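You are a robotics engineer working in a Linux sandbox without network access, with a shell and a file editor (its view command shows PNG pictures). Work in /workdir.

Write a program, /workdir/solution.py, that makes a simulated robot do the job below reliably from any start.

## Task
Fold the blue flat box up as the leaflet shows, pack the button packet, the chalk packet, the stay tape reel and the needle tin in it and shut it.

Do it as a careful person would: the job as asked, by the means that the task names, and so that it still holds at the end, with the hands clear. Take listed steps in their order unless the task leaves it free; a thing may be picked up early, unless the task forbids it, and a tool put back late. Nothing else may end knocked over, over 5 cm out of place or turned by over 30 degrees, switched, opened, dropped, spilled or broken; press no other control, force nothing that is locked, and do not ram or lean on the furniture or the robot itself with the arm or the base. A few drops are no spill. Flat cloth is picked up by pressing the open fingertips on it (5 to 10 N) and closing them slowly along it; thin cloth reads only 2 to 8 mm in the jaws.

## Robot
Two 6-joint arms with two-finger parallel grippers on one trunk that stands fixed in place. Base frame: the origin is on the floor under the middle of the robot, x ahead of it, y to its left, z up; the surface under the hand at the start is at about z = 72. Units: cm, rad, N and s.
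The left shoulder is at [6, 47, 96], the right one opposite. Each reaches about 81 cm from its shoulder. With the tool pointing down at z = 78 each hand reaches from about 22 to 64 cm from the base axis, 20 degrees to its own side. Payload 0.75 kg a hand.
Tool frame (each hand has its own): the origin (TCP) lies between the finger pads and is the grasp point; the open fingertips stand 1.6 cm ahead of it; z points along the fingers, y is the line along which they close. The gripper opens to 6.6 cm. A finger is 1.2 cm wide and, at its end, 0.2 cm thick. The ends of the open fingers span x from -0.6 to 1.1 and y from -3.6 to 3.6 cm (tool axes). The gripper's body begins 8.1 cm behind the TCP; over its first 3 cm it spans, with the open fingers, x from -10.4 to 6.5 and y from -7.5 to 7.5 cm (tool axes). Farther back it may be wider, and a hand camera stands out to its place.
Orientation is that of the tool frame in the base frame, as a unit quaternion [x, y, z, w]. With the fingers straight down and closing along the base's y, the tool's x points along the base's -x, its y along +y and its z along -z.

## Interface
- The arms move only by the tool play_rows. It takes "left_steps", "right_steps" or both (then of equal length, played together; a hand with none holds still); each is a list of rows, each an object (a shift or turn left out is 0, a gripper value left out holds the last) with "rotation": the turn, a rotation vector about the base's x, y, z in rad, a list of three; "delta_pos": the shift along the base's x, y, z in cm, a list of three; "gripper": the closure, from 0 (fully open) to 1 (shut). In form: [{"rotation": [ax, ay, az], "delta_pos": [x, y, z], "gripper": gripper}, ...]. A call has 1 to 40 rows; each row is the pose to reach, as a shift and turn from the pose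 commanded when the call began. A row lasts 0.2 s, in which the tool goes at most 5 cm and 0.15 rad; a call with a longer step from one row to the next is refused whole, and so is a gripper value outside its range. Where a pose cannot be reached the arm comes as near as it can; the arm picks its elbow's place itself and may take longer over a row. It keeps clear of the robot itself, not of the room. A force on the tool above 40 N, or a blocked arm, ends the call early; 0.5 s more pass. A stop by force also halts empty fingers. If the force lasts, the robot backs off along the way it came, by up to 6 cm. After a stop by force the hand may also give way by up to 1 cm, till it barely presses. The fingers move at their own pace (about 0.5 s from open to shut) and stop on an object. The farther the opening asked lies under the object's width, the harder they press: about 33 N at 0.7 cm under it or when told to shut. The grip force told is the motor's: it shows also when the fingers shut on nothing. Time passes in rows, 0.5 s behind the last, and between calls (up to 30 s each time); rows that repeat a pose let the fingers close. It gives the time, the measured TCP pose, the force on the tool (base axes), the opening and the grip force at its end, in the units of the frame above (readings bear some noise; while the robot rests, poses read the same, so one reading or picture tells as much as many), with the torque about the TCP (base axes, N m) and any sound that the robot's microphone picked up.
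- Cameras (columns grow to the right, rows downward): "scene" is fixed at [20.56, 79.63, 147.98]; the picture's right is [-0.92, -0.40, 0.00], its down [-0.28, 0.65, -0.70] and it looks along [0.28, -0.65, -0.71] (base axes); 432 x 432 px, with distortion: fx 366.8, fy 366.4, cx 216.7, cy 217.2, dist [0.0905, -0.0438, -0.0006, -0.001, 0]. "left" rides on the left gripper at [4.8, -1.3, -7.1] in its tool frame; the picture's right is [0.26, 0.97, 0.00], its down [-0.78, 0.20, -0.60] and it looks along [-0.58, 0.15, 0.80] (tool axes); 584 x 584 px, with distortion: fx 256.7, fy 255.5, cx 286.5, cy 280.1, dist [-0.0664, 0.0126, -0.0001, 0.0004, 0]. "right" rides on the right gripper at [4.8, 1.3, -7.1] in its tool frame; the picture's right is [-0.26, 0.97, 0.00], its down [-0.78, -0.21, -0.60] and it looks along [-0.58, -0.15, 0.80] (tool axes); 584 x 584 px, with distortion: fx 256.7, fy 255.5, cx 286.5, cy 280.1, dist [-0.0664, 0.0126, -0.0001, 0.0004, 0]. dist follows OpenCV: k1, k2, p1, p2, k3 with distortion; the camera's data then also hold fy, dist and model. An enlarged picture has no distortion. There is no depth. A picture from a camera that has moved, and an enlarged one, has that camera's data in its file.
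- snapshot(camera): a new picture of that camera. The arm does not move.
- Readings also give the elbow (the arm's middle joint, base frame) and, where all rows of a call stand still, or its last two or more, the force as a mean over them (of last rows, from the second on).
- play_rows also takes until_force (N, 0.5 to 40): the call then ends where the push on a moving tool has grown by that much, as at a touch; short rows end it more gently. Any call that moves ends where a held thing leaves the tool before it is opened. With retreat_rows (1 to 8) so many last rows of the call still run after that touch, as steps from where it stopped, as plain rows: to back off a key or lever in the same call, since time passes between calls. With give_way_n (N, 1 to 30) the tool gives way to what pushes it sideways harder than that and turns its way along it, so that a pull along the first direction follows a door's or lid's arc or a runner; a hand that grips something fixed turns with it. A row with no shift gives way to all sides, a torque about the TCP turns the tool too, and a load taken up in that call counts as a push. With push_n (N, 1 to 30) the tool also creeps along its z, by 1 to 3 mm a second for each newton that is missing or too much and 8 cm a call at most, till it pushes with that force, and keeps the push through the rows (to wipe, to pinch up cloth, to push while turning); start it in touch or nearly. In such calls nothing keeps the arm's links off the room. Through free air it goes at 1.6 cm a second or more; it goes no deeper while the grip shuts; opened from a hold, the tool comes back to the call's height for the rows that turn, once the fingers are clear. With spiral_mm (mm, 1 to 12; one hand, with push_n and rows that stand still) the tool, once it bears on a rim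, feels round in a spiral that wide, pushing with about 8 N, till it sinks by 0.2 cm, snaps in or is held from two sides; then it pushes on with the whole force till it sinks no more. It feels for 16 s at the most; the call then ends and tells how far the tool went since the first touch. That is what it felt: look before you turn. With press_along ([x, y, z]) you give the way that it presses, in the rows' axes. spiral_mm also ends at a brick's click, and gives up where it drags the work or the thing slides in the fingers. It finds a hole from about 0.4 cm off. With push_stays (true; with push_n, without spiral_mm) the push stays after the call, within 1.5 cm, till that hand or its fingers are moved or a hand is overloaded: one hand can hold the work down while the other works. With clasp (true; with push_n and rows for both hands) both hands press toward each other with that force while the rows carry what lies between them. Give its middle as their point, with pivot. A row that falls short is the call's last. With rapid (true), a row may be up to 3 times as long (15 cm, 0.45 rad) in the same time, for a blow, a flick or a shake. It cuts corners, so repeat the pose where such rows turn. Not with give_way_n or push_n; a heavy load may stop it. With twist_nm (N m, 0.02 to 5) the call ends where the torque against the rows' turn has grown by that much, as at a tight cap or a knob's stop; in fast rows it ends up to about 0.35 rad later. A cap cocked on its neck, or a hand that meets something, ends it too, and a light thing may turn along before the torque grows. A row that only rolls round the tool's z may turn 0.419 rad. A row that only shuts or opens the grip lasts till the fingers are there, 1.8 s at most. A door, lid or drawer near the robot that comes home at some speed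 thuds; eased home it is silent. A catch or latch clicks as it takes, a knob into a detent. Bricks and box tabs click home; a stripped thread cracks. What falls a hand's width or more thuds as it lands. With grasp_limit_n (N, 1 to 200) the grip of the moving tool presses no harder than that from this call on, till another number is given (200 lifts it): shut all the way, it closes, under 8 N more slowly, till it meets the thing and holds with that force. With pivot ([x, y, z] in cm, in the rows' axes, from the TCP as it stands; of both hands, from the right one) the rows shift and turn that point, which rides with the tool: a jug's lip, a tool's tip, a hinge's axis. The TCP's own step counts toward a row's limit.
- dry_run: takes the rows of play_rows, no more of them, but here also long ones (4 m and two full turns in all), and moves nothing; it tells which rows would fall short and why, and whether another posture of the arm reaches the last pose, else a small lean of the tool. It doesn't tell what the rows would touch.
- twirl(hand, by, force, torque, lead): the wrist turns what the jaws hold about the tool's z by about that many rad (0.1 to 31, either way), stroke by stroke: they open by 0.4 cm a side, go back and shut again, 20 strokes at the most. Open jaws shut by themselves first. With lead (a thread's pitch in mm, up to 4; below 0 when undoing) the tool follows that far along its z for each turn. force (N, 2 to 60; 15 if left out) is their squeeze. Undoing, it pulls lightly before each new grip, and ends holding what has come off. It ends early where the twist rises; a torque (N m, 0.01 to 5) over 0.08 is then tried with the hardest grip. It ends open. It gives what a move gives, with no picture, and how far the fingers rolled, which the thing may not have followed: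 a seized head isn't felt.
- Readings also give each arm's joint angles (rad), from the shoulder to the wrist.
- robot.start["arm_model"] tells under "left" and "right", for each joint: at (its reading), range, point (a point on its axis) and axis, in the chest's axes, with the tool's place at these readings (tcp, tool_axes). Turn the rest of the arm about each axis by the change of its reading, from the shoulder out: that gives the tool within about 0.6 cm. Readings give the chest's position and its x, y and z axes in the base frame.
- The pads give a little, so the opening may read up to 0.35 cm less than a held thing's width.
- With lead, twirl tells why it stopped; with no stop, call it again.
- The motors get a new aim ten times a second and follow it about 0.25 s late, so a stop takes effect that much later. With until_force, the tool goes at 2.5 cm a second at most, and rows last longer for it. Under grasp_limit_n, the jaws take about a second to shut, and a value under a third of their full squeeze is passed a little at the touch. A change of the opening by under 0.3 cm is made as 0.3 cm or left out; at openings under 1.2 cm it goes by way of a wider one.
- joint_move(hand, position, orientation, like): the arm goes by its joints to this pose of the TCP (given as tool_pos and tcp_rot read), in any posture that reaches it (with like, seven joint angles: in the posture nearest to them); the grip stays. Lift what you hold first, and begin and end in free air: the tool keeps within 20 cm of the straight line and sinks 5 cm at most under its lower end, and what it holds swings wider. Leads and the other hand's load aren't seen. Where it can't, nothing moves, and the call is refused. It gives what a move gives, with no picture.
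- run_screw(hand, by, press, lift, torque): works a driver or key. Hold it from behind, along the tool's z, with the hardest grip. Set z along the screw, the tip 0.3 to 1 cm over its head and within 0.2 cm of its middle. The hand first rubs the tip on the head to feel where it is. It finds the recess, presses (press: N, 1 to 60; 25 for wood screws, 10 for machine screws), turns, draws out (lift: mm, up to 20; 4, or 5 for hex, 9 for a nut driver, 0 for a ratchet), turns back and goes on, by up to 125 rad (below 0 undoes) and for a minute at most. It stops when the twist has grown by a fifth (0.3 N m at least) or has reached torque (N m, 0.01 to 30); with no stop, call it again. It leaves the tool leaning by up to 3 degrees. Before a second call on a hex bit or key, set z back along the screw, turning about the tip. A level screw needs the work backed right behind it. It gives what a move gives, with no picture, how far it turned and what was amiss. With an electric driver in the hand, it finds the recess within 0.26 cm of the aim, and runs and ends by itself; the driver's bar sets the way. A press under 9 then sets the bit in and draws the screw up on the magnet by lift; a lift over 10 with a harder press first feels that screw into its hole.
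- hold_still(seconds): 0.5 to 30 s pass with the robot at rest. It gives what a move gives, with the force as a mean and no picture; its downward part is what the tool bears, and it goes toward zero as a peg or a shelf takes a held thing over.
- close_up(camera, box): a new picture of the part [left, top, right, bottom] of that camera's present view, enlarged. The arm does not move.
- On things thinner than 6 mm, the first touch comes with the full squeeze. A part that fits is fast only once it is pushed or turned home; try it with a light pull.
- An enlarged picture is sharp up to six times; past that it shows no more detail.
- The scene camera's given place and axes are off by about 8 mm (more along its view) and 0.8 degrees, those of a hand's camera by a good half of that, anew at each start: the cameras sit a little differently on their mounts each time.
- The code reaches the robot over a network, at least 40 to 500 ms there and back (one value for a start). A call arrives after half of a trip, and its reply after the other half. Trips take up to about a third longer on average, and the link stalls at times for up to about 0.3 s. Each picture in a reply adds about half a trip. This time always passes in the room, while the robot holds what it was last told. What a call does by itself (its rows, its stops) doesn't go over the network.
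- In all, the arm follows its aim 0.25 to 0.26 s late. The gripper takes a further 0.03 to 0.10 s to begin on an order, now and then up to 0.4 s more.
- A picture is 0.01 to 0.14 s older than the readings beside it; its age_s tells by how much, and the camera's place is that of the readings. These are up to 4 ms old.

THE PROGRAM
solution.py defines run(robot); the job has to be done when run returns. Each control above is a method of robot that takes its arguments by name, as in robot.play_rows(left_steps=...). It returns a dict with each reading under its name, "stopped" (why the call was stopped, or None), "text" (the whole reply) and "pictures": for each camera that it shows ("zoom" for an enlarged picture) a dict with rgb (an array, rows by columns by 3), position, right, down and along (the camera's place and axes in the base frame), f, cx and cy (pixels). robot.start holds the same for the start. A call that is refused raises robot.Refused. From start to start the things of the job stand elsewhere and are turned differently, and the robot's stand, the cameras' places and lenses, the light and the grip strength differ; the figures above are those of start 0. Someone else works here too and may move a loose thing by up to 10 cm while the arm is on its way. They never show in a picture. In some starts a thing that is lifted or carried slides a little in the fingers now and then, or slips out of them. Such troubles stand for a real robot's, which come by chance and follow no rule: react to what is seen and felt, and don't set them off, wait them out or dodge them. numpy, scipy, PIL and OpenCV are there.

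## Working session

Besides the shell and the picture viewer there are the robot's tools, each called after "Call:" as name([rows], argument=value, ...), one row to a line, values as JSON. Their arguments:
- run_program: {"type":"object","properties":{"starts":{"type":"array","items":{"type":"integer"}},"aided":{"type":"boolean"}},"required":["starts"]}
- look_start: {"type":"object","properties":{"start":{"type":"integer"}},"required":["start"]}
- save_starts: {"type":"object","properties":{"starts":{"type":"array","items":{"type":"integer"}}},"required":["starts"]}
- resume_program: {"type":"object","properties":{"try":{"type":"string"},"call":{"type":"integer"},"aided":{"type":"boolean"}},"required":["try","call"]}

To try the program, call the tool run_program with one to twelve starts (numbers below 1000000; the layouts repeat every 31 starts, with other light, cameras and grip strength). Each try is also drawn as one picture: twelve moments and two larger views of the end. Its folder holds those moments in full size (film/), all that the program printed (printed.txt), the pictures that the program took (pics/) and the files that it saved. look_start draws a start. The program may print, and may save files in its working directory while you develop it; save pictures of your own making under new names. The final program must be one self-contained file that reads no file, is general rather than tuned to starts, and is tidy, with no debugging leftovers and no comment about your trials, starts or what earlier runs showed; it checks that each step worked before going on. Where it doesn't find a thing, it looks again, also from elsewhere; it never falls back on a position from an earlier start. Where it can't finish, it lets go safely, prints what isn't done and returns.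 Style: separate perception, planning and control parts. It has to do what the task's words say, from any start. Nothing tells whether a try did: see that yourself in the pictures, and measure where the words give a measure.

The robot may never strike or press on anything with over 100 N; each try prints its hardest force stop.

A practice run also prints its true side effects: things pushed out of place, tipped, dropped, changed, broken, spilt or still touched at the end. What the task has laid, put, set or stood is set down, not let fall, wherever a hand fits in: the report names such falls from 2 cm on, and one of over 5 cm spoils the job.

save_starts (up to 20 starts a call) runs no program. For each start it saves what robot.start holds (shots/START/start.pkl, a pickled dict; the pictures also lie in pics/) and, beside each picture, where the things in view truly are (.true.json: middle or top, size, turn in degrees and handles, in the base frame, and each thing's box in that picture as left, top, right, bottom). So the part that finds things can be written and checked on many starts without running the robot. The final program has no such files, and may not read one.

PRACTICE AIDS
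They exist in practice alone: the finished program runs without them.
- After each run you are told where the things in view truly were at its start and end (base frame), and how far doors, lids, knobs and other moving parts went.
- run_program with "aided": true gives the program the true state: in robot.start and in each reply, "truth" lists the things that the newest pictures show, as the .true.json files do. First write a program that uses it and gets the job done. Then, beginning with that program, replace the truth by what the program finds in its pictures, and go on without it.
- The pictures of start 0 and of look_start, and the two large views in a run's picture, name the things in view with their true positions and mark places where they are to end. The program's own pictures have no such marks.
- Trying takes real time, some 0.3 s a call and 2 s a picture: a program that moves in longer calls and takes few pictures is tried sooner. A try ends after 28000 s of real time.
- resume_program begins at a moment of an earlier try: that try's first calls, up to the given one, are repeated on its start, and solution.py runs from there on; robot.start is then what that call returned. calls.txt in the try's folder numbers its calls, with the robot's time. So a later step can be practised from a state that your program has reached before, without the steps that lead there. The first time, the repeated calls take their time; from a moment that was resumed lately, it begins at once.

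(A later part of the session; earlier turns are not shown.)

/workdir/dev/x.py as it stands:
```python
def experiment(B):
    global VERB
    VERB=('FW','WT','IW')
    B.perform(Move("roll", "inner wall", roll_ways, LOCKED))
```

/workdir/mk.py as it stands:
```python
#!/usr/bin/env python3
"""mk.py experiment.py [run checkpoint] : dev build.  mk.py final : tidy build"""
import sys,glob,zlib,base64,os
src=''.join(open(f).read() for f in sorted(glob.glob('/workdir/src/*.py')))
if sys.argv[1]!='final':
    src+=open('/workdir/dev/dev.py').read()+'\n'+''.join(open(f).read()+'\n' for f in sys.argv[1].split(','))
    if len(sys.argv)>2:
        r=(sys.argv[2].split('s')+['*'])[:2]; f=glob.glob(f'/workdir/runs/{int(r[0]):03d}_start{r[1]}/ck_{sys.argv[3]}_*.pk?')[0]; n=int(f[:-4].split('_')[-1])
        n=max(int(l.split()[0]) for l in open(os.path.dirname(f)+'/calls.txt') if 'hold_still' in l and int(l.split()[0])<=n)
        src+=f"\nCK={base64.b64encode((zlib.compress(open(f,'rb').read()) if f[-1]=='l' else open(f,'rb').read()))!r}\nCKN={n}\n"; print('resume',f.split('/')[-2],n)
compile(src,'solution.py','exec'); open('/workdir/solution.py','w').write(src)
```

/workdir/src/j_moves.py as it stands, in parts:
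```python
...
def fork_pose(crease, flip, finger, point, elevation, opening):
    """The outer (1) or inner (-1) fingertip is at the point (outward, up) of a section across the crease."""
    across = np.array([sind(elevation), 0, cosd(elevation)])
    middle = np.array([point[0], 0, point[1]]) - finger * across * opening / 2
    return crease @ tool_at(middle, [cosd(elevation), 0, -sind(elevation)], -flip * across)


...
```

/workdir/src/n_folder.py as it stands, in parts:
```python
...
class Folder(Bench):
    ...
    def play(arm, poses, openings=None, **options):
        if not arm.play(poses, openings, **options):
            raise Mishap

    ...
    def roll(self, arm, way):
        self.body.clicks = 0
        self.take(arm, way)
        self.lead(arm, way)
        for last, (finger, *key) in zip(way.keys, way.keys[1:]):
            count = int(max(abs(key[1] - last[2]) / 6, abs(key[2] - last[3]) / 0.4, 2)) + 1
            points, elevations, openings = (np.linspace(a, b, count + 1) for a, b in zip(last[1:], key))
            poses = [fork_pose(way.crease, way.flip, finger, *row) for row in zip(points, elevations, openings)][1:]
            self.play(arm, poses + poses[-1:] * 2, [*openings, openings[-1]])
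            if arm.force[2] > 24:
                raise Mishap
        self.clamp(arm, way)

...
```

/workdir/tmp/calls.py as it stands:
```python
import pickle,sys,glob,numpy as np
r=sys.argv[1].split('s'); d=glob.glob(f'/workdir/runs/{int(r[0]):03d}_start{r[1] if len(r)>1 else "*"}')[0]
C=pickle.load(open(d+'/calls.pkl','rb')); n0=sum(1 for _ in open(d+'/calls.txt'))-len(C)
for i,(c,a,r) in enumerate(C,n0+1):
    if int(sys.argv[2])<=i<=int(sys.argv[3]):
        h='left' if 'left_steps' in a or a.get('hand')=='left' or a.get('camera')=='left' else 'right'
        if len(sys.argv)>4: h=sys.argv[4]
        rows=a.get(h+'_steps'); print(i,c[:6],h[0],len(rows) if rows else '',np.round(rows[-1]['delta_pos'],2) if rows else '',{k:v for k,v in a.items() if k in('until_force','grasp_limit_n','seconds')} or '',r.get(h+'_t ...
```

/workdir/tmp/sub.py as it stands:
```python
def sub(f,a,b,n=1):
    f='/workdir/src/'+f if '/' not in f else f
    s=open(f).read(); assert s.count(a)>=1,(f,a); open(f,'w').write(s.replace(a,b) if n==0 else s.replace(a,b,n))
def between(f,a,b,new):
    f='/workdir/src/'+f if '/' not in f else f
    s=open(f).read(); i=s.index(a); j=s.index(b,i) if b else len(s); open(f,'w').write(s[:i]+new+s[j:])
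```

Call:
resume_program(try="060_start47", call=557, aided=true)

```text
start 47: the program ran to its end; ended at 992 s after 35 calls; force stops 0; side effects: none; picture: runs/065_start47/film.png
truly, at the start (base frame, cm): blue flat box middle [37.5, 11.4, 72.1], turned -20.0 degrees; button packet middle [40.2, -26.1, 73.6], turned 87.0 degrees; blue flat box inside top [37.6, 11.6, 72.3], turned -20.0 degrees; chalk packet middle [32.1, -17.1, 73.6], turned 87.0 degrees; stay tape reel middle [40.6, -17.6, 73.6], turned 87.0 degrees; needle tin middle [31.6, -25.7, 73.6], turned 87.0 degrees; trimmings board middle [36.1, -21.6, 72.4], turned 87.0 degrees; blue flat box front wall middle [34.2, 2.2, 72.1], turned to -0.0 degrees (shut 90.0, open 0.0); blue flat box wall top middle [33.3, -0.3, 72.1], turned to -0.0 degrees (shut 90.0, open 0.0); blue flat box inner wall middle [32.4, -2.8, 72.1], turned to 0.0 degrees (shut 90.0, open 0.0); blue flat box left front ear middle [23.3, 5.9, 72.1], turned to -0.0 degrees (shut 90.0, open 0.0); blue flat box right front ear middle [44.9, -1.9, 72.1], turned to -0.0 degrees (shut 90.0, open 0.0); blue flat box left side middle [26.7, 15.3, 72.1], turned to 0.0 degrees (shut 90.0, open 0.0); blue flat box right side middle [48.4, 7.5, 72.1], turned to 0.0 degrees (shut 90.0, open 0.0); blue flat box back wall middle [40.8, 20.6, 72.1], turned to -0.0 degrees (shut 90.0, open 0.0); blue flat box left back ear middle [30.0, 24.5, 72.1], turned to 0.0 degrees (shut 90.0, open 0.0)
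truly, at the end (base frame, cm): blue flat box middle [33.2, 50.9, 72.2], turned -156.0 degrees; button packet middle [40.2, -26.1, 73.6], turned 87.0 degrees; blue flat box inside top [33.2, 50.8, 72.3], turned -156.0 degrees; chalk packet middle [32.1, -17.1, 73.6], turned 87.0 degrees; stay tape reel middle [40.6, -17.6, 73.6], turned 87.0 degrees; needle tin middle [31.6, -25.7, 73.6], turned 87.0 degrees; blue flat box wall top middle [30.2, 57.4, 76.9], turned to 77.7 degrees (shut 90.0, open 0.0); blue flat box inner wall middle [30.4, 57.1, 74.7], turned to 101.2 degrees (shut 90.0, open 0.0); blue flat box front wall middle [30.1, 57.7, 74.5], turned to 89.5 degrees (shut 90.0, open 0.0); blue flat box right side middle [24.8, 47.2, 74.5], turned to 88.6 degrees (shut 90.0, open 0.0); blue flat box left side middle [41.6, 54.7, 74.5], turned to 88.6 degrees (shut 90.0, open 0.0); blue flat box right back ear middle [30.1, 41.6, 74.6], turned to 86.3 degrees (shut 90.0, open 0.0); blue flat box left back ear middle [42.1, 47.1, 74.6], turned to 87.1 degrees (shut 90.0, open 0.0); blue flat box back wall middle [37.2, 42.0, 72.2], turned to -0.0 degrees (shut 90.0, open 0.0); pressing cloth middle [54.4, 65.1, 74.4], its own corners [[53.4, 63.0, 73.7], [47.0, 75.5, 73.1], [50.7, 73.9, 75.0], [68.1, 54.9, 72.1]], 28% lying open; blue flat box lid middle [41.0, 33.6, 72.1], turned to 0.0 degrees (shut 90.0, open 0.0)
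truly, parts that move: blue flat box front wall turns from 90 (shut) to 0 (open) degrees: -0 at the start, -0 to 90.5 on the way, 89.5 at the end; blue flat box wall top turns from 90 (shut) to 0 (open) degrees: -0 at the start, -0 to 97.7 on the way, 77.7 at the end; blue flat box inner wall turns from 90 (shut) to 0 (open) degrees: 0 at the start, 0 to 108.3 on the way, 101.2 at the end; blue flat box left front ear turns from 90 (shut) to 0 (open) degrees: -0 at the start, -0 to 101.2 on the way, 89.6 at the end; blue flat box right front ear turns from 90 (shut) to 0 (open) degrees: -0 at the start, -0 to 99.1 on the way, 89.6 at the end; blue flat box left side turns from 90 (shut) to 0 (open) degrees: 0 at the start, 0 to 90.7 on the way, 88.6 at the end; blue flat box right side turns from 90 (shut) to 0 (open) degrees: 0 at the start, 0 to 90.8 on the way, 88.6 at the end; blue flat box back wall turns from 90 (shut) to 0 (open) degrees: -0 at the start, -1.1 to 1.1 on the way, -0 at the end
```

```bash
cd /workdir; cat $(ls -d runs/* | tail -1)/log.txt | cut -c1-170
```

```text
  #561 l glide/desce tip [-0.16 -9.71  9.89] el 83 B [1.04 0.17]0 F [-1.  0.  2.] M [ 0.  -0.1 -0. ] w 2.02 | FW=45 WT=52 IW=1
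  #562 l glide/settl tip [ 0.12 -9.89  9.38] el 82 B [1.04 0.17]0 F [ 1. -1.  1.] M [-0.   0.  -0.1] w 2.02 | FW=45 WT=52 IW=1
  #563 l glide/settl tip [ 0.23 -9.91  9.33] el 82 B [1.04 0.17]0 F [-0. -0.  0.] M [-0.  -0.1  0. ] w 2.02 | FW=45 WT=52 IW=1
  #564 l glide/take tip [-0.36 -9.8   6.59] el 83 B [1.04 0.17]0 F [-0.  0.  2.] M [ 0.  -0.  -0.1] w 2.02 | FW=45 WT=52 IW=1
  #565 l play/take tip [ -0.07 -10.06   6.46] el 82 B [1.29 0.49]0 F [-4.  1. -0.] M [0.  0.1 0. ] w 0.19 | FW=44 WT=53 IW=1
  #566 l play/lead tip [ 0.5  -5.12  5.94] el 17 B [ 1.94 -0.03]1 F [ 2. -3.  2.] M [ 0.2  0.  -0. ] w 0.19 | FW=83 WT=72 IW=7
  #567 l press/lead tip [ 0.54 -5.11  5.75] el 17 B [ 1.94 -0.03]0 F [ 3. -3.  4.] M [ 0.1 -0.  -0. ] w 0.19 | FW=83 WT=72 IW=7
  #568 l press/lead tip [ 0.46 -5.06  5.74] el 17 B [1.85 0.02]0 F [ 3. -4.  5.] M [ 0. -0. -0.] w 0.19 | FW=83 WT=73 IW=7
  #569 l press/lead tip [ 0.45 -5.09  5.61] el 16 B [1.85 0.02]0 F [ 4. -2. 10.] M [-0.1 -0.  -0. ] w 0.19 | FW=83 WT=76 IW=6
  #570 l press/lead tip [ 0.54 -5.14  5.59] el 16 B [ 1.94 -0.03]0 F [-2. -3.  9.] M [-0.2 -0.  -0.2] w 0.19 | FW=82 WT=77 IW=6
  #571 l press/lead tip [ 0.55 -5.33  5.54] el 16 B [ 1.94 -0.03]0 F [-1.  1.  8.] M [-0.3  0.  -0.3] w 0.19 | FW=79 WT=80 IW=6
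  #572 l play/roll tip [ 0.57 -4.67  4.  ] el 21 B [1.89 0.11]0 F [ 3. -1.  6.] M [ 0.2  0.1 -0.1] w 1.66 | FW=81 WT=93 IW=8
  #573 l play/roll tip [-0.3  -3.24  3.45] el 46 B [1.16 0.44]0 F [-3.  3.  2.] M [-0.1 -0.   0.1] w 2.92 | FW=85 WT=95 IW=8
  #574 l play/roll tip [-0.22 -2.84  4.11] el 70 B [1.29 0.49]0 F [-3.  2. -1.] M [-0.1 -0.   0. ] w 3.21 | FW=83 WT=94 IW=8
  #575 l play/roll tip [-0.21 -2.75  4.61] el 88 B [1.29 0.49]0 F [-4.  1.  5.] M [-0.2 -0.1  0. ] w 3.19 | FW=83 WT=94 IW=10
  #576 l play/roll tip [ 0.08 -4.66  4.5 ] el 88 B [ 1.5  -0.27]0 F [-3.  1.  3.] M [ 0. -0. -0.] w 0.0 | FW=86 WT=94 IW=8
  #577 l play/roll tip [ 0.51 -4.64  4.3 ] el 66 B [ 1.86 -0.43]0 F [ 4. -1.  5.] M [ 0.1 -0.  -0. ] w 0.0 | FW=88 WT=96 IW=8
  #578 l play/roll tip [-0.17 -5.07  4.36] el 66 B [ 1.47 -0.58]0 F [-1.  2. -2.] M [0.1 0.  0.1] w 2.54 | FW=90 WT=96 IW=9
  #579 l play/roll tip [-0.27 -7.08  5.13] el 72 B [ 1.31 -1.17]0 F [-4.  2. -1.] M [ 0. -0.  0.] w 5.82 | FW=86 WT=95 IW=8
  #580 l play/roll tip [-0.07 -6.88  3.72] el 84 B [ 1.45 -1.34]0 F [-4.  1.  2.] M [ 0. -0. -0.] w 5.02 | FW=87 WT=98 IW=13
  #581 l play/roll tip [-0.06 -6.37  2.38] el 90 B [ 1.37 -0.31]0 F [-2. -1.  6.] M [-0.  -0.1  0. ] w 3.55 | FW=88 WT=98 IW=35
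  #582 l play/roll tip [ 0.3  -6.39  0.91] el 89 B [1.67 0.1 ]0 F [ 1. -2.  6.] M [ 0.  -0.1  0. ] w 2.6 | FW=89 WT=98 IW=59
  #583 l play/clamp tip [ 0.25 -6.59  0.87] el 89 B [1.62 0.23]0 F [ 1. -0.  5.] M [0.4 0.1 0. ] w 1.7 | FW=89 WT=78 IW=90
  #584 l play/clamp tip [ 0.16 -6.98  1.11] el 81 B [1.48 0.4 ]8 F [3. 1. 2.] M [-0.1  0.   0. ] w 0.82 | FW=90 WT=72 IW=108
  #585 l play/clamp tip [-0.12 -7.17  1.14] el 82 B [1.17 0.21]1 F [2. 0. 5.] M [ 0.5 -0.3  0.1] w 0.9 | FW=90 WT=77 IW=104
  #586 l clamp/roll tip [ 0.22 -6.83  1.57] el 86 B [1.17 0.22]0 F [-1.  0. -3.] M [0.  0.1 0.1] w 2.81 | FW=90 WT=78 IW=101
  #587 l glide/leave tip [ 0.26 -6.8   6.93] el 86 B [1.17 0.22]0 F [ 1. -0. -2.] M [-0.  0.  0.] w 2.81 | FW=90 WT=78 IW=101
  #588 l glide/leave tip [-0.11 -6.64 12.54] el 86 B [1.17 0.22]0 F [ 0. -0. -3.] M [-0.1  0.1  0.1] w 6.59 | FW=90 WT=78 IW=101
m24 #558 roll IW e(1, 0.8) v2:0.83 (34.1,51.6,-155)[-0.9,-0.7,-1] FW90 WT90/78 IW90/101 LS90 LFE90? LBE88 RS90 RFE90? RBE88
end #35 clock 991.6 real 74
```

```bash
cd /workdir && python3 - <<'E'
exec(open('/workdir/tmp/sub.py').read())
sub('n_folder.py','''            points, elevations, openings = (np.linspace(a, b, count + 1) for a, b in zip(last[1:], key))
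            poses = [fork_pose(way.crease, way.flip, finger, *row) for row in zip(points, elevations, openings)][1:]
            self.play(arm, poses + poses[-1:] * 2, [*openings, openings[-1]])''','''            rows = list(zip(*(np.linspace(a, b, count + 1)[1:] for a, b in zip(last[1:], key))))
            rows += rows[-1:] * 2
            self.play(arm, [fork_pose(way.crease, way.flip, finger, *row) for row in rows], [row[-1] for row in rows])''')
E
./mk.py dev/pk.py,dev/x.py 60s47 m24
```

```text
resume 060_start47 557
```

Call:
resume_program(try="060_start47", call=557, aided=true)

```text
start 47: the program ran to its end; ended at 994 s after 36 calls; force stops 0; side effects: none; picture: runs/066_start47/film.png
truly, at the start (base frame, cm): blue flat box middle [37.5, 11.4, 72.1], turned -20.0 degrees; button packet middle [40.2, -26.1, 73.6], turned 87.0 degrees; blue flat box inside top [37.6, 11.6, 72.3], turned -20.0 degrees; chalk packet middle [32.1, -17.1, 73.6], turned 87.0 degrees; stay tape reel middle [40.6, -17.6, 73.6], turned 87.0 degrees; needle tin middle [31.6, -25.7, 73.6], turned 87.0 degrees; trimmings board middle [36.1, -21.6, 72.4], turned 87.0 degrees; blue flat box front wall middle [34.2, 2.2, 72.1], turned to -0.0 degrees (shut 90.0, open 0.0); blue flat box wall top middle [33.3, -0.3, 72.1], turned to -0.0 degrees (shut 90.0, open 0.0); blue flat box inner wall middle [32.4, -2.8, 72.1], turned to 0.0 degrees (shut 90.0, open 0.0); blue flat box left front ear middle [23.3, 5.9, 72.1], turned to -0.0 degrees (shut 90.0, open 0.0); blue flat box right front ear middle [44.9, -1.9, 72.1], turned to -0.0 degrees (shut 90.0, open 0.0); blue flat box left side middle [26.7, 15.3, 72.1], turned to 0.0 degrees (shut 90.0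, open 0.0); blue flat box right side middle [48.4, 7.5, 72.1], turned to 0.0 degrees (shut 90.0, open 0.0); blue flat box back wall middle [40.8, 20.6, 72.1], turned to -0.0 degrees (shut 90.0, open 0.0); blue flat box left back ear middle [30.0, 24.5, 72.1], turned to 0.0 degrees (shut 90.0, open 0.0)
truly, at the end (base frame, cm): blue flat box middle [32.8, 50.5, 72.2], turned -155.0 degrees; button packet middle [40.2, -26.1, 73.6], turned 87.0 degrees; blue flat box inside top [32.9, 50.4, 72.3], turned -155.0 degrees; chalk packet middle [32.1, -17.1, 73.6], turned 87.0 degrees; stay tape reel middle [40.6, -17.6, 73.6], turned 87.0 degrees; needle tin middle [31.6, -25.7, 73.6], turned 87.0 degrees; blue flat box wall top middle [29.8, 56.9, 76.9], turned to 80.0 degrees (shut 90.0, open 0.0); blue flat box inner wall middle [30.0, 56.6, 74.7], turned to 99.0 degrees (shut 90.0, open 0.0); blue flat box front wall middle [29.7, 57.2, 74.5], turned to 89.5 degrees (shut 90.0, open 0.0); blue flat box right side middle [24.6, 46.6, 74.5], turned to 89.6 degrees (shut 90.0, open 0.0); blue flat box left side middle [41.1, 54.5, 74.5], turned to 89.6 degrees (shut 90.0, open 0.0); blue flat box right back ear middle [30.1, 41.2, 74.5], turned to 86.3 degrees (shut 90.0, open 0.0); blue flat box left back ear middle [41.8, 46.8, 74.5], turned to 86.6 degrees (shut 90.0, open 0.0); blue flat box back wall middle [37.0, 41.7, 72.2], turned to -0.0 degrees (shut 90.0, open 0.0); pressing cloth middle [54.4, 65.1, 74.4], its own corners [[53.4, 63.0, 73.7], [47.0, 75.5, 73.1], [50.7, 73.9, 75.0], [68.1, 54.9, 72.1]], 28% lying open; blue flat box lid middle [41.0, 33.3, 72.2], turned to 0.0 degrees (shut 90.0, open 0.0)
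truly, parts that move: blue flat box front wall turns from 90 (shut) to 0 (open) degrees: -0 at the start, -0 to 90.6 on the way, 89.5 at the end; blue flat box wall top turns from 90 (shut) to 0 (open) degrees: -0 at the start, -0 to 98.1 on the way, 80 at the end; blue flat box inner wall turns from 90 (shut) to 0 (open) degrees: 0 at the start, 0 to 105.3 on the way, 99 at the end; blue flat box left front ear turns from 90 (shut) to 0 (open) degrees: -0 at the start, -0 to 101.2 on the way, 89.6 at the end; blue flat box right front ear turns from 90 (shut) to 0 (open) degrees: -0 at the start, -0 to 99.1 on the way, 89.6 at the end; blue flat box left side turns from 90 (shut) to 0 (open) degrees: 0 at the start, 0 to 90.4 on the way, 89.6 at the end; blue flat box right side turns from 90 (shut) to 0 (open) degrees: 0 at the start, 0 to 90.4 on the way, 89.6 at the end; blue flat box back wall turns from 90 (shut) to 0 (open) degrees: -0 at the start, -1 to 0.5 on the way, -0 at the end
```

```bash
cd /workdir; tail -19 $(ls -d runs/* | tail -1)/log.txt | cut -c1-170; cat tmp/c.py; python3 tmp/calls.py 60s47 21 42 left | grep -v 'snaps\|joint_\|close' | cut -c1-130
```

```text
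  #574 l play/roll tip [-0.13 -3.02  4.09] el 70 B [1.33 0.59]0 F [-3.  2.  4.] M [-0.2 -0.   0.1] w 3.25 | FW=80 WT=95 IW=9
  #575 l play/roll tip [-0.18 -2.88  4.67] el 88 B [1.33 0.59]0 F [-1. -0.  9.] M [-0.2 -0.1 -0. ] w 3.21 | FW=80 WT=93 IW=14
  #576 l play/roll tip [-0.26 -4.17  4.62] el 88 B [1.19 0.99]0 F [-1.  2. 10.] M [ 0.1 -0.   0. ] w 0.0 | FW=80 WT=93 IW=13
  #577 l play/roll tip [ 0.01 -4.57  4.35] el 66 B [1.43 0.55]0 F [-1.  1. 13.] M [ 0.1 -0.  -0. ] w 0.0 | FW=81 WT=88 IW=25
  #578 l play/roll tip [ 0.26 -5.14  4.26] el 66 B [1.61 0.47]0 F [-3.  4.  1.] M [0. 0. 0.] w 2.58 | FW=85 WT=89 IW=30
  #579 l play/roll tip [ 0.12 -7.38  4.93] el 72 B [ 1.43 -0.88]0 F [-5.  1. -2.] M [-0.  0.  0.] w 5.78 | FW=86 WT=87 IW=23
  #580 l play/roll tip [-0.12 -6.73  3.75] el 84 B [ 1.44 -1.1 ]0 F [-2.  1.  2.] M [-0.  -0.1  0. ] w 4.96 | FW=87 WT=89 IW=24
  #581 l play/roll tip [-0.17 -6.35  2.32] el 90 B [ 1.55 -0.38]0 F [-1. -0.  6.] M [ 0.  -0.   0.1] w 3.57 | FW=91 WT=98 IW=34
  #582 l play/roll tip [ 0.07 -6.38  1.06] el 90 B [ 1.71 -0.02]0 F [-2. -2.  7.] M [ 0.  -0.  -0.1] w 2.73 | FW=91 WT=98 IW=55
  #583 l play/clamp tip [ 0.08 -6.5   1.06] el 90 B [1.67 0.11]0 F [-1.  2.  8.] M [ 0.5 -0.1  0.2] w 2.21 | FW=89 WT=94 IW=66
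  #584 l play/clamp tip [ 0.3  -7.24  1.12] el 81 B [ 2.08 -0.18]1 F [1. 2. 7.] M [-0.1  0.1 -0.1] w 1.2 | FW=89 WT=71 IW=104
  #585 l play/clamp tip [-0.11 -7.16  0.99] el 86 B [1.48 0.2 ]0 F [0. 1. 5.] M [ 0.2 -0.   0. ] w 0.86 | FW=90 WT=75 IW=105
   ! 586 play_rows  ['heard: click, click']
  #586 l play/clamp tip [ 0.19 -6.94  1.  ] el 82 B [1.7  0.43]0 F [ 3. -0.  7.] M [ 0.9 -0.2  0.3] w 0.94 | FW=90 WT=80 IW=101
  #587 l clamp/roll tip [ 0.15 -6.72  1.49] el 86 B [1.7  0.43]0 F [-2.  1. -3.] M [-0.   0.   0.1] w 2.75 | FW=90 WT=80 IW=99
  #588 l glide/leave tip [ 0.38 -6.58  6.64] el 86 B [1.7  0.43]0 F [ 1.  0. -2.] M [-0.  0.  0.] w 2.75 | FW=90 WT=80 IW=99
  #589 l glide/leave tip [ 0.22 -6.59 12.76] el 86 B [1.7  0.43]0 F [ 0. -1. -4.] M [-0.   0.   0.1] w 6.55 | FW=90 WT=80 IW=99
m24 #558 roll IW e(1, 0.8) v2:0.82 (33.7,51.1,-154)[-0.9,-0.6,-1] FW90 WT90/80 IW90/99 LS90 LFE90? LBE87 RS90 RFE90? RBE88
end #36 clock 993.7 real 77
exec(open('/workdir/tmp/t.py').read())
run,ck,name,a,b=sys.argv[1:6]; a,b=int(a),int(b)
B=bench(run,ck); r=(run.split('s')+['*'])[:2]; C=pickle.load(open(glob.glob(f'/workdir/runs/{int(r[0]):03d}_start{r[1]}/calls.pkl')[0],'rb')); H=B.carton.crease(name); I=H.inverse()
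for i in range(a,b):
    c,args,rep=C[i]; B.body.readings.update(rep); arm=B.left
    if c!='play_rows': continue
    t=sorted([I(arm.fingertip(s))[[0,2]] for s in(1,-1)],key=lambda v:v[0]); z=I.R@arm.pose.R[:,2]
    print(i+1,'in',t[0],'out',t[1],f'lean {np.degrees(np.arctan2(z[0],-z[2])):.1f}','F',(H.R.T@arm.force).round(),f"M {(H.R.T@arm.torque)[1]:.2f} w {arm.opening} g {rep['left_grip_force']:.0f}",args.get('grasp_limit_n',''))
21 hold_s l   {'seconds': 0.5} [27.82, 51.8, 103.24] [0.6, -0.6, -1.6] 6.59 0.1 
24 play_r l 5 [ 0.42 -0.7  -6.34] {'grasp_limit_n': 200} [27.03, 16.01, 74.09] [-2.9, 3.4, 1.6] 6.01 0.1 
25 play_r l 2 [ 0.13 -0.01  0.08]  [27.05, 15.99, 74.09] [-1.9, 3.0, 0.4] 6.01 0.0 
26 play_r l 2 [ 0.12  0.02 -0.57]  [27.2, 15.72, 73.87] [-5.0, 4.0, 8.4] 5.96 0.1 
27 play_r l 2 [-0.26  1.21 -0.95]  [27.3, 15.68, 73.86] [-4.3, 2.0, 21.3] 5.94 0.0 
28 play_r l 2 [ 0.22  0.27 -0.17]  [27.3, 15.67, 73.87] [-6.0, 2.3, 21.5] 5.94 0.1 
29 play_r l 2 [-0.18  0.21 -0.22]  [27.32, 15.68, 73.87] [-6.0, 1.2, 22.9] 5.94 0.1 
30 play_r l 1 [-0.  0. -0.] {'grasp_limit_n': 5} [27.58, 15.65, 73.84] [-4.5, 0.0, 24.2] 5.38 7.0 
31 play_r l 1 [ 0.1  -0.19  0.02]  [27.59, 15.66, 73.82] [-4.4, 0.1, 24.8] 5.38 7.1 
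32 play_r l 1 [ 0.14 -0.19  0.04]  [27.59, 15.67, 73.79] [-4.9, 2.1, 24.6] 5.38 6.6 
33 play_r l 1 [ 0.14  0.1  -0.04]  [27.54, 15.7, 73.78] [-4.5, -1.1, 28.8] 5.25 3.0 
34 play_r l 1 [ 0.25 -0.89  0.77] {'grasp_limit_n': 6} [27.52, 15.43, 74.25] [-7.7, 5.0, 21.1] 5.04 5.2 
35 play_r l 2 [-0.44  0.1   0.35] {'grasp_limit_n': 7} [27.97, 15.15, 74.67] [2.9, -3.9, 12.7] 3.99 0.2 
36 play_r l 2 [ 0.82 -1.2   1.48]  [27.99, 15.18, 74.66] [-1.2, 1.3, -0.5] 3.51 0.1 
37 play_r l 2 [-0.46  0.16  0.61] {'grasp_limit_n': 200} [27.86, 15.27, 74.91] [3.6, -3.2, -2.9] 4.89 0.1 
38 play_r l 3 [ 0.96 -0.35  4.9 ]  [28.2, 15.08, 79.43] [-0.5, 0.4, -4.1] 4.89 0.1 
39 play_r l 4 [ 0.6  -0.17  2.87] {'grasp_limit_n': 200} [29.09, 14.89, 82.26] [-1.1, 0.6, -3.4] 6.59 0.2 
```

```bash
cd /workdir && cut -c1-170 runs/060_start33/log.txt | grep -v spot | sed -n 1,60p | sed 's/FW90 WT90[/0-9?]* IW90[/0-9?]* //; s/[LR][FB]E[0-9/?]* *//g; s/[LR]S90?* //g' ; python3 tmp/c.py 60s47 m00 'left side' 22 38;  python3 tmp/c.py 60s47 m12 'right side' 285 306
```

```text
(41.6,27.3,-19)[0.2,-0.5,-1] 
m00 #21 pry LS e(1, 0.79) v2:0.98 (41.1,27.4,-20)[0.2,-0.5,0] LS17
   ! 61 play_rows stopped in row 2 (left hand): the held thing left the tool; the commanded pose is now the measured one []
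m01 #46 pry LS e(1, 0.77) v2:0.99 (41.0,27.4,-20)[0.2,-0.5,-1] LS38
   ! 78 play_rows stopped in row 5 (left hand): the held thing left the tool; the commanded pose is now the measured one []
m02 #70 pinch LS e(4, 0.43) MISHAP:play/lead v2:0.86 (46.2,25.4,-18)[0.2,-0.6,-1] LS33
m03 #87 pry LS e(0, 0.35) v2:0.96 (47.3,24.8,-18)[0.2,-0.5,-0] LS46
m04 #107 pinch >(39,37,-138) e(4, 0.57) v2:0.99 (36.5,36.4,-136)[0.2,-0.5,0] LS47
m05 #126 pinch LS e(1, 0.56) v2:0.95 (36.0,37.0,-136)[0.3,-0.4,-0] LS83
m06 #146 pry RS e(1, 0.88) v2:0.99 (36.0,37.2,-136)[0.3,-0.5,-1] LS84 RS24
   ! 190 play_rows stopped in row 2 (left hand): the held thing left the tool; the commanded pose is now the measured one []
m07 #173 pry RS e(1, 0.99) v2:0.90 (36.0,37.1,-136)[0.3,-0.4,-0] LS84 RS41
   ! 207 play_rows stopped in row 7 (left hand): the held thing left the tool; the commanded pose is now the measured one []
m08 #199 pinch RS e(4, 0.55) MISHAP:play/lead v2:0.97 (39.0,40.3,-137)[0.3,-0.4,-0] LS83 RS33
   unsure 2 0.91 {'RS': (45, 44, 152)}
   unsure 4 0.87 {'RS': (44, 83, 280)}
m09 #216 pry RS e(1, 0.99) v5:0.90 (40.4,41.6,-137)[0.3,-0.4,-1] WT4? IW-4? LS84 RS45
m10 #241 pinch RS e(2, 0.83) v2:0.96 (40.3,42.0,-137)[0.4,-0.4,-1] WT4/0 IW-4/0 LS83 RS85
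m11 #262 pinch e(1, 0.99) v2:0.94 (42.7,42.0,-128)[0.4,-0.5,0] WT7/0 IW-5/0 LS84 RS85
m12 #284 pinch e(0, 0.3) v2:0.92 (42.7,42.6,-130)[0.3,-0.5,-1] WT7? IW-6? LS85 RS85
m13 #307 pinch >(54,38,-178) e(2, 1.0) v2:0.96 (54.1,38.5,-178)[0.3,-0.6,-1] WT5/0 IW-6? LS84 RS85
m14 #325 pinch e(1, 0.75) v2:0.95 (53.1,37.7,178)[0.3,-0.6,-1] WT6/0 IW-6/0 LS84 RS85 
m15 #348 pinch e(0, 0.62) v2:0.93 (52.6,38.3,-178)[0.3,-0.5,-1] WT4/0 IW-5/0 LS84 RS83 
m16 #371 pinch FW e(4, 0.79) v2:0.89 (52.3,38.3,-180)[0.3,-0.5,-0] FW53 WT4/1 IW-4/1 LS81 RS85 
m17 #397 pinch WT e(1, 0.33) v2:0.91 (52.8,38.1,-178)[0.3,-0.6,-0] FW47 WT47/44 IW-4/2 LS81 RS85 
m18 #418 pinch >(46,52,158) e(2, 1.0) v2:0.93 (45.5,52.3,158)[0.4,-0.5,-0] FW47 WT47 IW-3/2 LS82 RS86 
m19 #436 roll IW e(1, 0.7) v2:0.91 (45.3,52.2,158)[0.4,-0.4,-0] 
   ! 477 play_rows  ['heard: click, click']
m20 #472 press WT e(0, 1.0) v2:0.90 (45.1,52.2,159)[0.5,-0.4,-1] 
   ! 509 play_rows stopped in row 2 (left hand): the held thing left the tool; the commanded pose is now the measured one []
m21 #489 pry LLW e(1, 0.54) v2:0.92 (44.8,52.5,158)[0.4,-0.4,0] LLW18? 
m22 #518 pry LLW e(1, 1.0) v2:0.91 (43.8,53.4,157)[0.3,-0.4,-0] LLW35? 
   ! 550 play_rows  ["left hand out of reach, approached as far as the arm can: row 2 (row 2: the arm can't take that pose from this posture; short by 0"]
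   ! 552 play_rows  ["left hand out of reach, approached as far as the arm can: row 7 (row 7: the arm can't take that pose from this posture; short by 0"]
   ! 554 play_rows  ['left hand out of reach, approached as far as the arm can: row 2 (row 2: joint 6 at its end (1 is at the shoulder); short by 0.9 cm']
   ! 555 play_rows  ['left hand out of reach, approached as far as the arm can: row 1 (row 1: joint 6 at its end (1 is at the shoulder); short by 1.1 cm']
m23 #542 pinch LLW e(4, 0.82) v2:0.93 (43.1,54.0,151)[0.4,-0.4,0] LLW72? 
   ! 579 play_rows stopped in row 2 (left hand): the held thing left the tool; the commanded pose is now the measured one []
m24 #560 pry FLAP e(1, 0.99) v2:0.92 (43.2,54.2,151)[0.4,-0.4,-1] FLAP21? LLW72? 
   ! 603 play_rows stopped in row 1 (left hand): the held thing left the tool; the commanded pose is now the measured one []
m25 #588 pry FLAP e(1, 0.99) v2:0.90 (43.2,54.6,151)[0.4,-0.4,-0] FW90? WT90 IW90? FLAP46/43 LLW72 
m26 #612 pinch FLAP e(0, 0.51) v2:0.88 (43.0,54.9,151)[0.4,-0.5,-0] FW90? WT90 IW90? FLAP65 LLW72 
m27 #630 pinch >(52,50,119) e(0, 0.67) v2:0.85 (52.4,50.6,120)[0.3,-0.6,-1] FLAP66? LLW71? 
m28 #648 pinch LLW e(0, 0.51) v2:0.90 (52.0,50.7,120)[0.3,-0.5,-0] FLAP67? LLW85? 
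m29 #667 pry RLW e(0, 0.87) v2:0.93 (51.4,51.0,120)[0.5,-0.6,-0] FLAP67? LLW86? RLW8
   ! 709 play_rows stopped in row 2 (left hand): the held thing left the tool; the commanded pose is now the measured one []
m30 #690 pry RLW e(0, 0.84) v2:0.89 (51.4,51.1,121)[0.4,-0.5,-1] FW90? WT90 IW90 FLAP66 LLW86? RLW29
   ! 734 play_rows stopped in row 2 (left hand): the held thing left the tool; the commanded pose is now the measured one []
m31 #718 pry RLW e(0, 0.99) v2:0.89 (51.0,51.3,121)[0.4,-0.6,-1] FW90? WT90 IW90 FLAP68/64 LLW85? RLW49
m32 #743 pinch RLW e(3, 0.56) v2:0.93 (51.1,50.8,121)[0.3,-0.5,-1] FW90? WT90 IW90 FLAP66? LLW86 RLW85?
m33 #763 pinch BW e(1, 0.52) v2:0.91 (50.7,50.8,122)[0.3,-0.5,-0] BW37 FLAP62? LLW83? RLW85?
checkpoint folded 785
m34 #790 pinch >(32,8,-6) e(1, 0.73) v2:0.88 (31.8,8.5,-6)[0.0,-0.7,0] BW37? FLAP62? LLW85? RLW86?
#820 calibrated [-0.3 -0.4  0.5  1.7 -0.2 -1.4] [ 0.38  0.08 -0.2 ] sd [0.24 0.2  0.25 0.08 0.13 0.48] (31.6,8.3,-6)[0.2,-0.5,-0] BW37 FLAP65? L
t35 #825 needle tin right lean 28 e0.40 to [-3.9  3.6  0.1]
   ! 836 play_rows stopped in row 6 (right hand): the force on the tool changed by as much as was asked; the commanded pose now lies on the row's line, as far along as th
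    e(1, 0.73) T(28.3,12.1,73.1 y-174 t0) (31.6,8.3,-6)[0.2,-0.5,-0] BW37 FLAP66? LLW85 RLW86?
t36 #843 chalk packet right lean 28 e0.58 to [ 3.9 -2.2  0.2]
    e(1, 0.73) T(35.3,5.2,73.1 y83 t0) (31.6,8.3,-6)[-0.0,-0.7,-1] BW37 FLAP66? LLW85? RLW86?
t37 #860 stay tape reel left lean 28 e0.59 to [3.9 3.6 0.2]
24 in [-0.65  0.47] out [5.36 0.28] lean -1.9 F [ 4. -2.  2.] M -0.03 w 6.01 g 0 200
25 in [-0.67  0.47] out [5.34 0.28] lean -1.9 F [ 3. -2.  0.] M 0.03 w 6.01 g 0 
26 in [-0.87  0.24] out [5.08 0.06] lean -1.8 F [ 6. -2.  8.] M 0.10 w 5.96 g 0 
27 in [-0.97  0.25] out [4.96 0.04] lean -2.0 F [ 5. -0. 21.] M 0.64 w 5.94 g 0 
28 in [-0.98  0.25] out [4.96 0.05] lean -1.9 F [ 6. -0. 22.] M 0.68 w 5.94 g 0 
29 in [-0.99  0.25] out [4.94 0.05] lean -1.9 F [ 6.  1. 23.] M 0.73 w 5.94 g 0 
30 in [-0.98  0.24] out [4.39 0.02] lean -2.3 F [ 4.  1. 24.] M 0.76 w 5.38 g 7 5
31 in [-0.99  0.24] out [ 4.39 -0.  ] lean -2.5 F [ 4.  1. 25.] M 0.30 w 5.38 g 7 
32 in [-0.99  0.24] out [ 4.38 -0.05] lean -3.0 F [ 5. -0. 25.] M 0.24 w 5.38 g 7 
33 in [-0.87  0.26] out [ 4.37 -0.07] lean -3.6 F [ 4.  3. 29.] M -1.02 w 5.25 g 3 
34 in [-0.71  0.27] out [4.32 0.58] lean 3.6 F [ 9. -2. 21.] M 0.67 w 5.04 g 5 6
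35 in [-0.44  0.28] out [3.47 1.1 ] lean 11.8 F [-4.  3. 13.] M 0.39 w 3.99 g 0 7
36 in [-0.2   0.31] out [3.23 1.04] lean 12.1 F [ 2. -1. -0.] M 0.02 w 3.51 g 0 
37 in [-0.72  0.4 ] out [4.06 1.44] lean 12.2 F [-4.  2. -3.] M 0.06 w 4.89 g 0 200
38 in [-1.12  4.88] out [3.65 5.97] lean 12.9 F [ 1. -0. -4.] M 0.01 w 4.89 g 0 
286 in [-0.58  0.33] out [5.43 0.12] lean -1.9 F [1. 0. 2.] M 0.02 w 6.01 g 0 200
287 in [-0.74  0.28] out [5.27 0.1 ] lean -1.8 F [ 0. -0.  1.] M -0.02 w 6.01 g 0 
288 in [-0.91  0.29] out [5.09 0.1 ] lean -1.8 F [ 1.  1. -3.] M 0.01 w 6.01 g 0 
289 in [-0.89  0.28] out [5.11 0.11] lean -1.6 F [-1. -2.  0.] M 0.00 w 6.01 g 0 
290 in [-0.86  0.22] out [5.15 0.06] lean -1.6 F [-0. -4.  3.] M 0.08 w 6.01 g 0 
291 in [-0.86  0.22] out [5.15 0.06] lean -1.6 F [-0. -6. 10.] M 0.23 w 6.01 g 0 
292 in [-0.96  0.21] out [4.94 0.03] lean -1.8 F [ 7.  1. 21.] M 0.51 w 5.9 g 0 
293 in [-0.96  0.22] out [4.93 0.04] lean -1.8 F [ 6. -1. 22.] M 0.50 w 5.9 g 0 
294 in [-1.    0.21] out [4.56 0.02] lean -2.0 F [ 4.  0. 23.] M 0.48 w 5.56 g 7 5
295 in [-1.02  0.2 ] out [ 4.54 -0.03] lean -2.4 F [ 7. -1. 25.] M 0.43 w 5.56 g 7 
296 in [-1.05  0.21] out [ 4.51 -0.07] lean -2.9 F [ 7.  1. 24.] M 0.43 w 5.56 g 7 
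297 in [-0.81  0.21] out [ 4.47 -0.08] lean -3.2 F [ 4. -3. 23.] M -0.73 w 5.29 g 2 
298 in [-0.77  0.2 ] out [4.43 0.56] lean 3.9 F [ 8.  2. 34.] M 0.94 w 5.21 g 3 6
299 in [-0.73  0.23] out [4.29 1.3 ] lean 12.0 F [ 4.  3. 20.] M 0.71 w 5.14 g 6 7
300 in [-0.71  0.26] out [4.06 2.02] lean 20.3 F [ 3.  2. 17.] M 0.54 w 5.08 g 6 8
301 in [-0.45  0.27] out [3.73 2.55] lean 28.7 F [ 3.  1. 14.] M 0.30 w 4.77 g 4 8
302 in [0.22 0.28] out [3.09 2.4 ] lean 36.4 F [-1.  1.  9.] M 0.16 w 3.57 g 0 8
303 in [0.64 0.56] out [3.26 2.56] lean 37.5 F [-1.  2. -1.] M -0.01 w 3.3 g 0 
304 in [0.13 0.55] out [3.84 3.41] lean 37.6 F [-0.  2. -4.] M 0.04 w 4.68 g 0 200
305 in [-2.54  4.27] out [1.16 7.13] lean 37.7 F [ 0. -1. -4.] M 0.02 w 4.68 g 0 
306 in [-3.63  6.93] out [ 1.6  10.93] lean 37.4 F [ 1. -1. -3.] M 0.06 w 6.59 g 0 200
```

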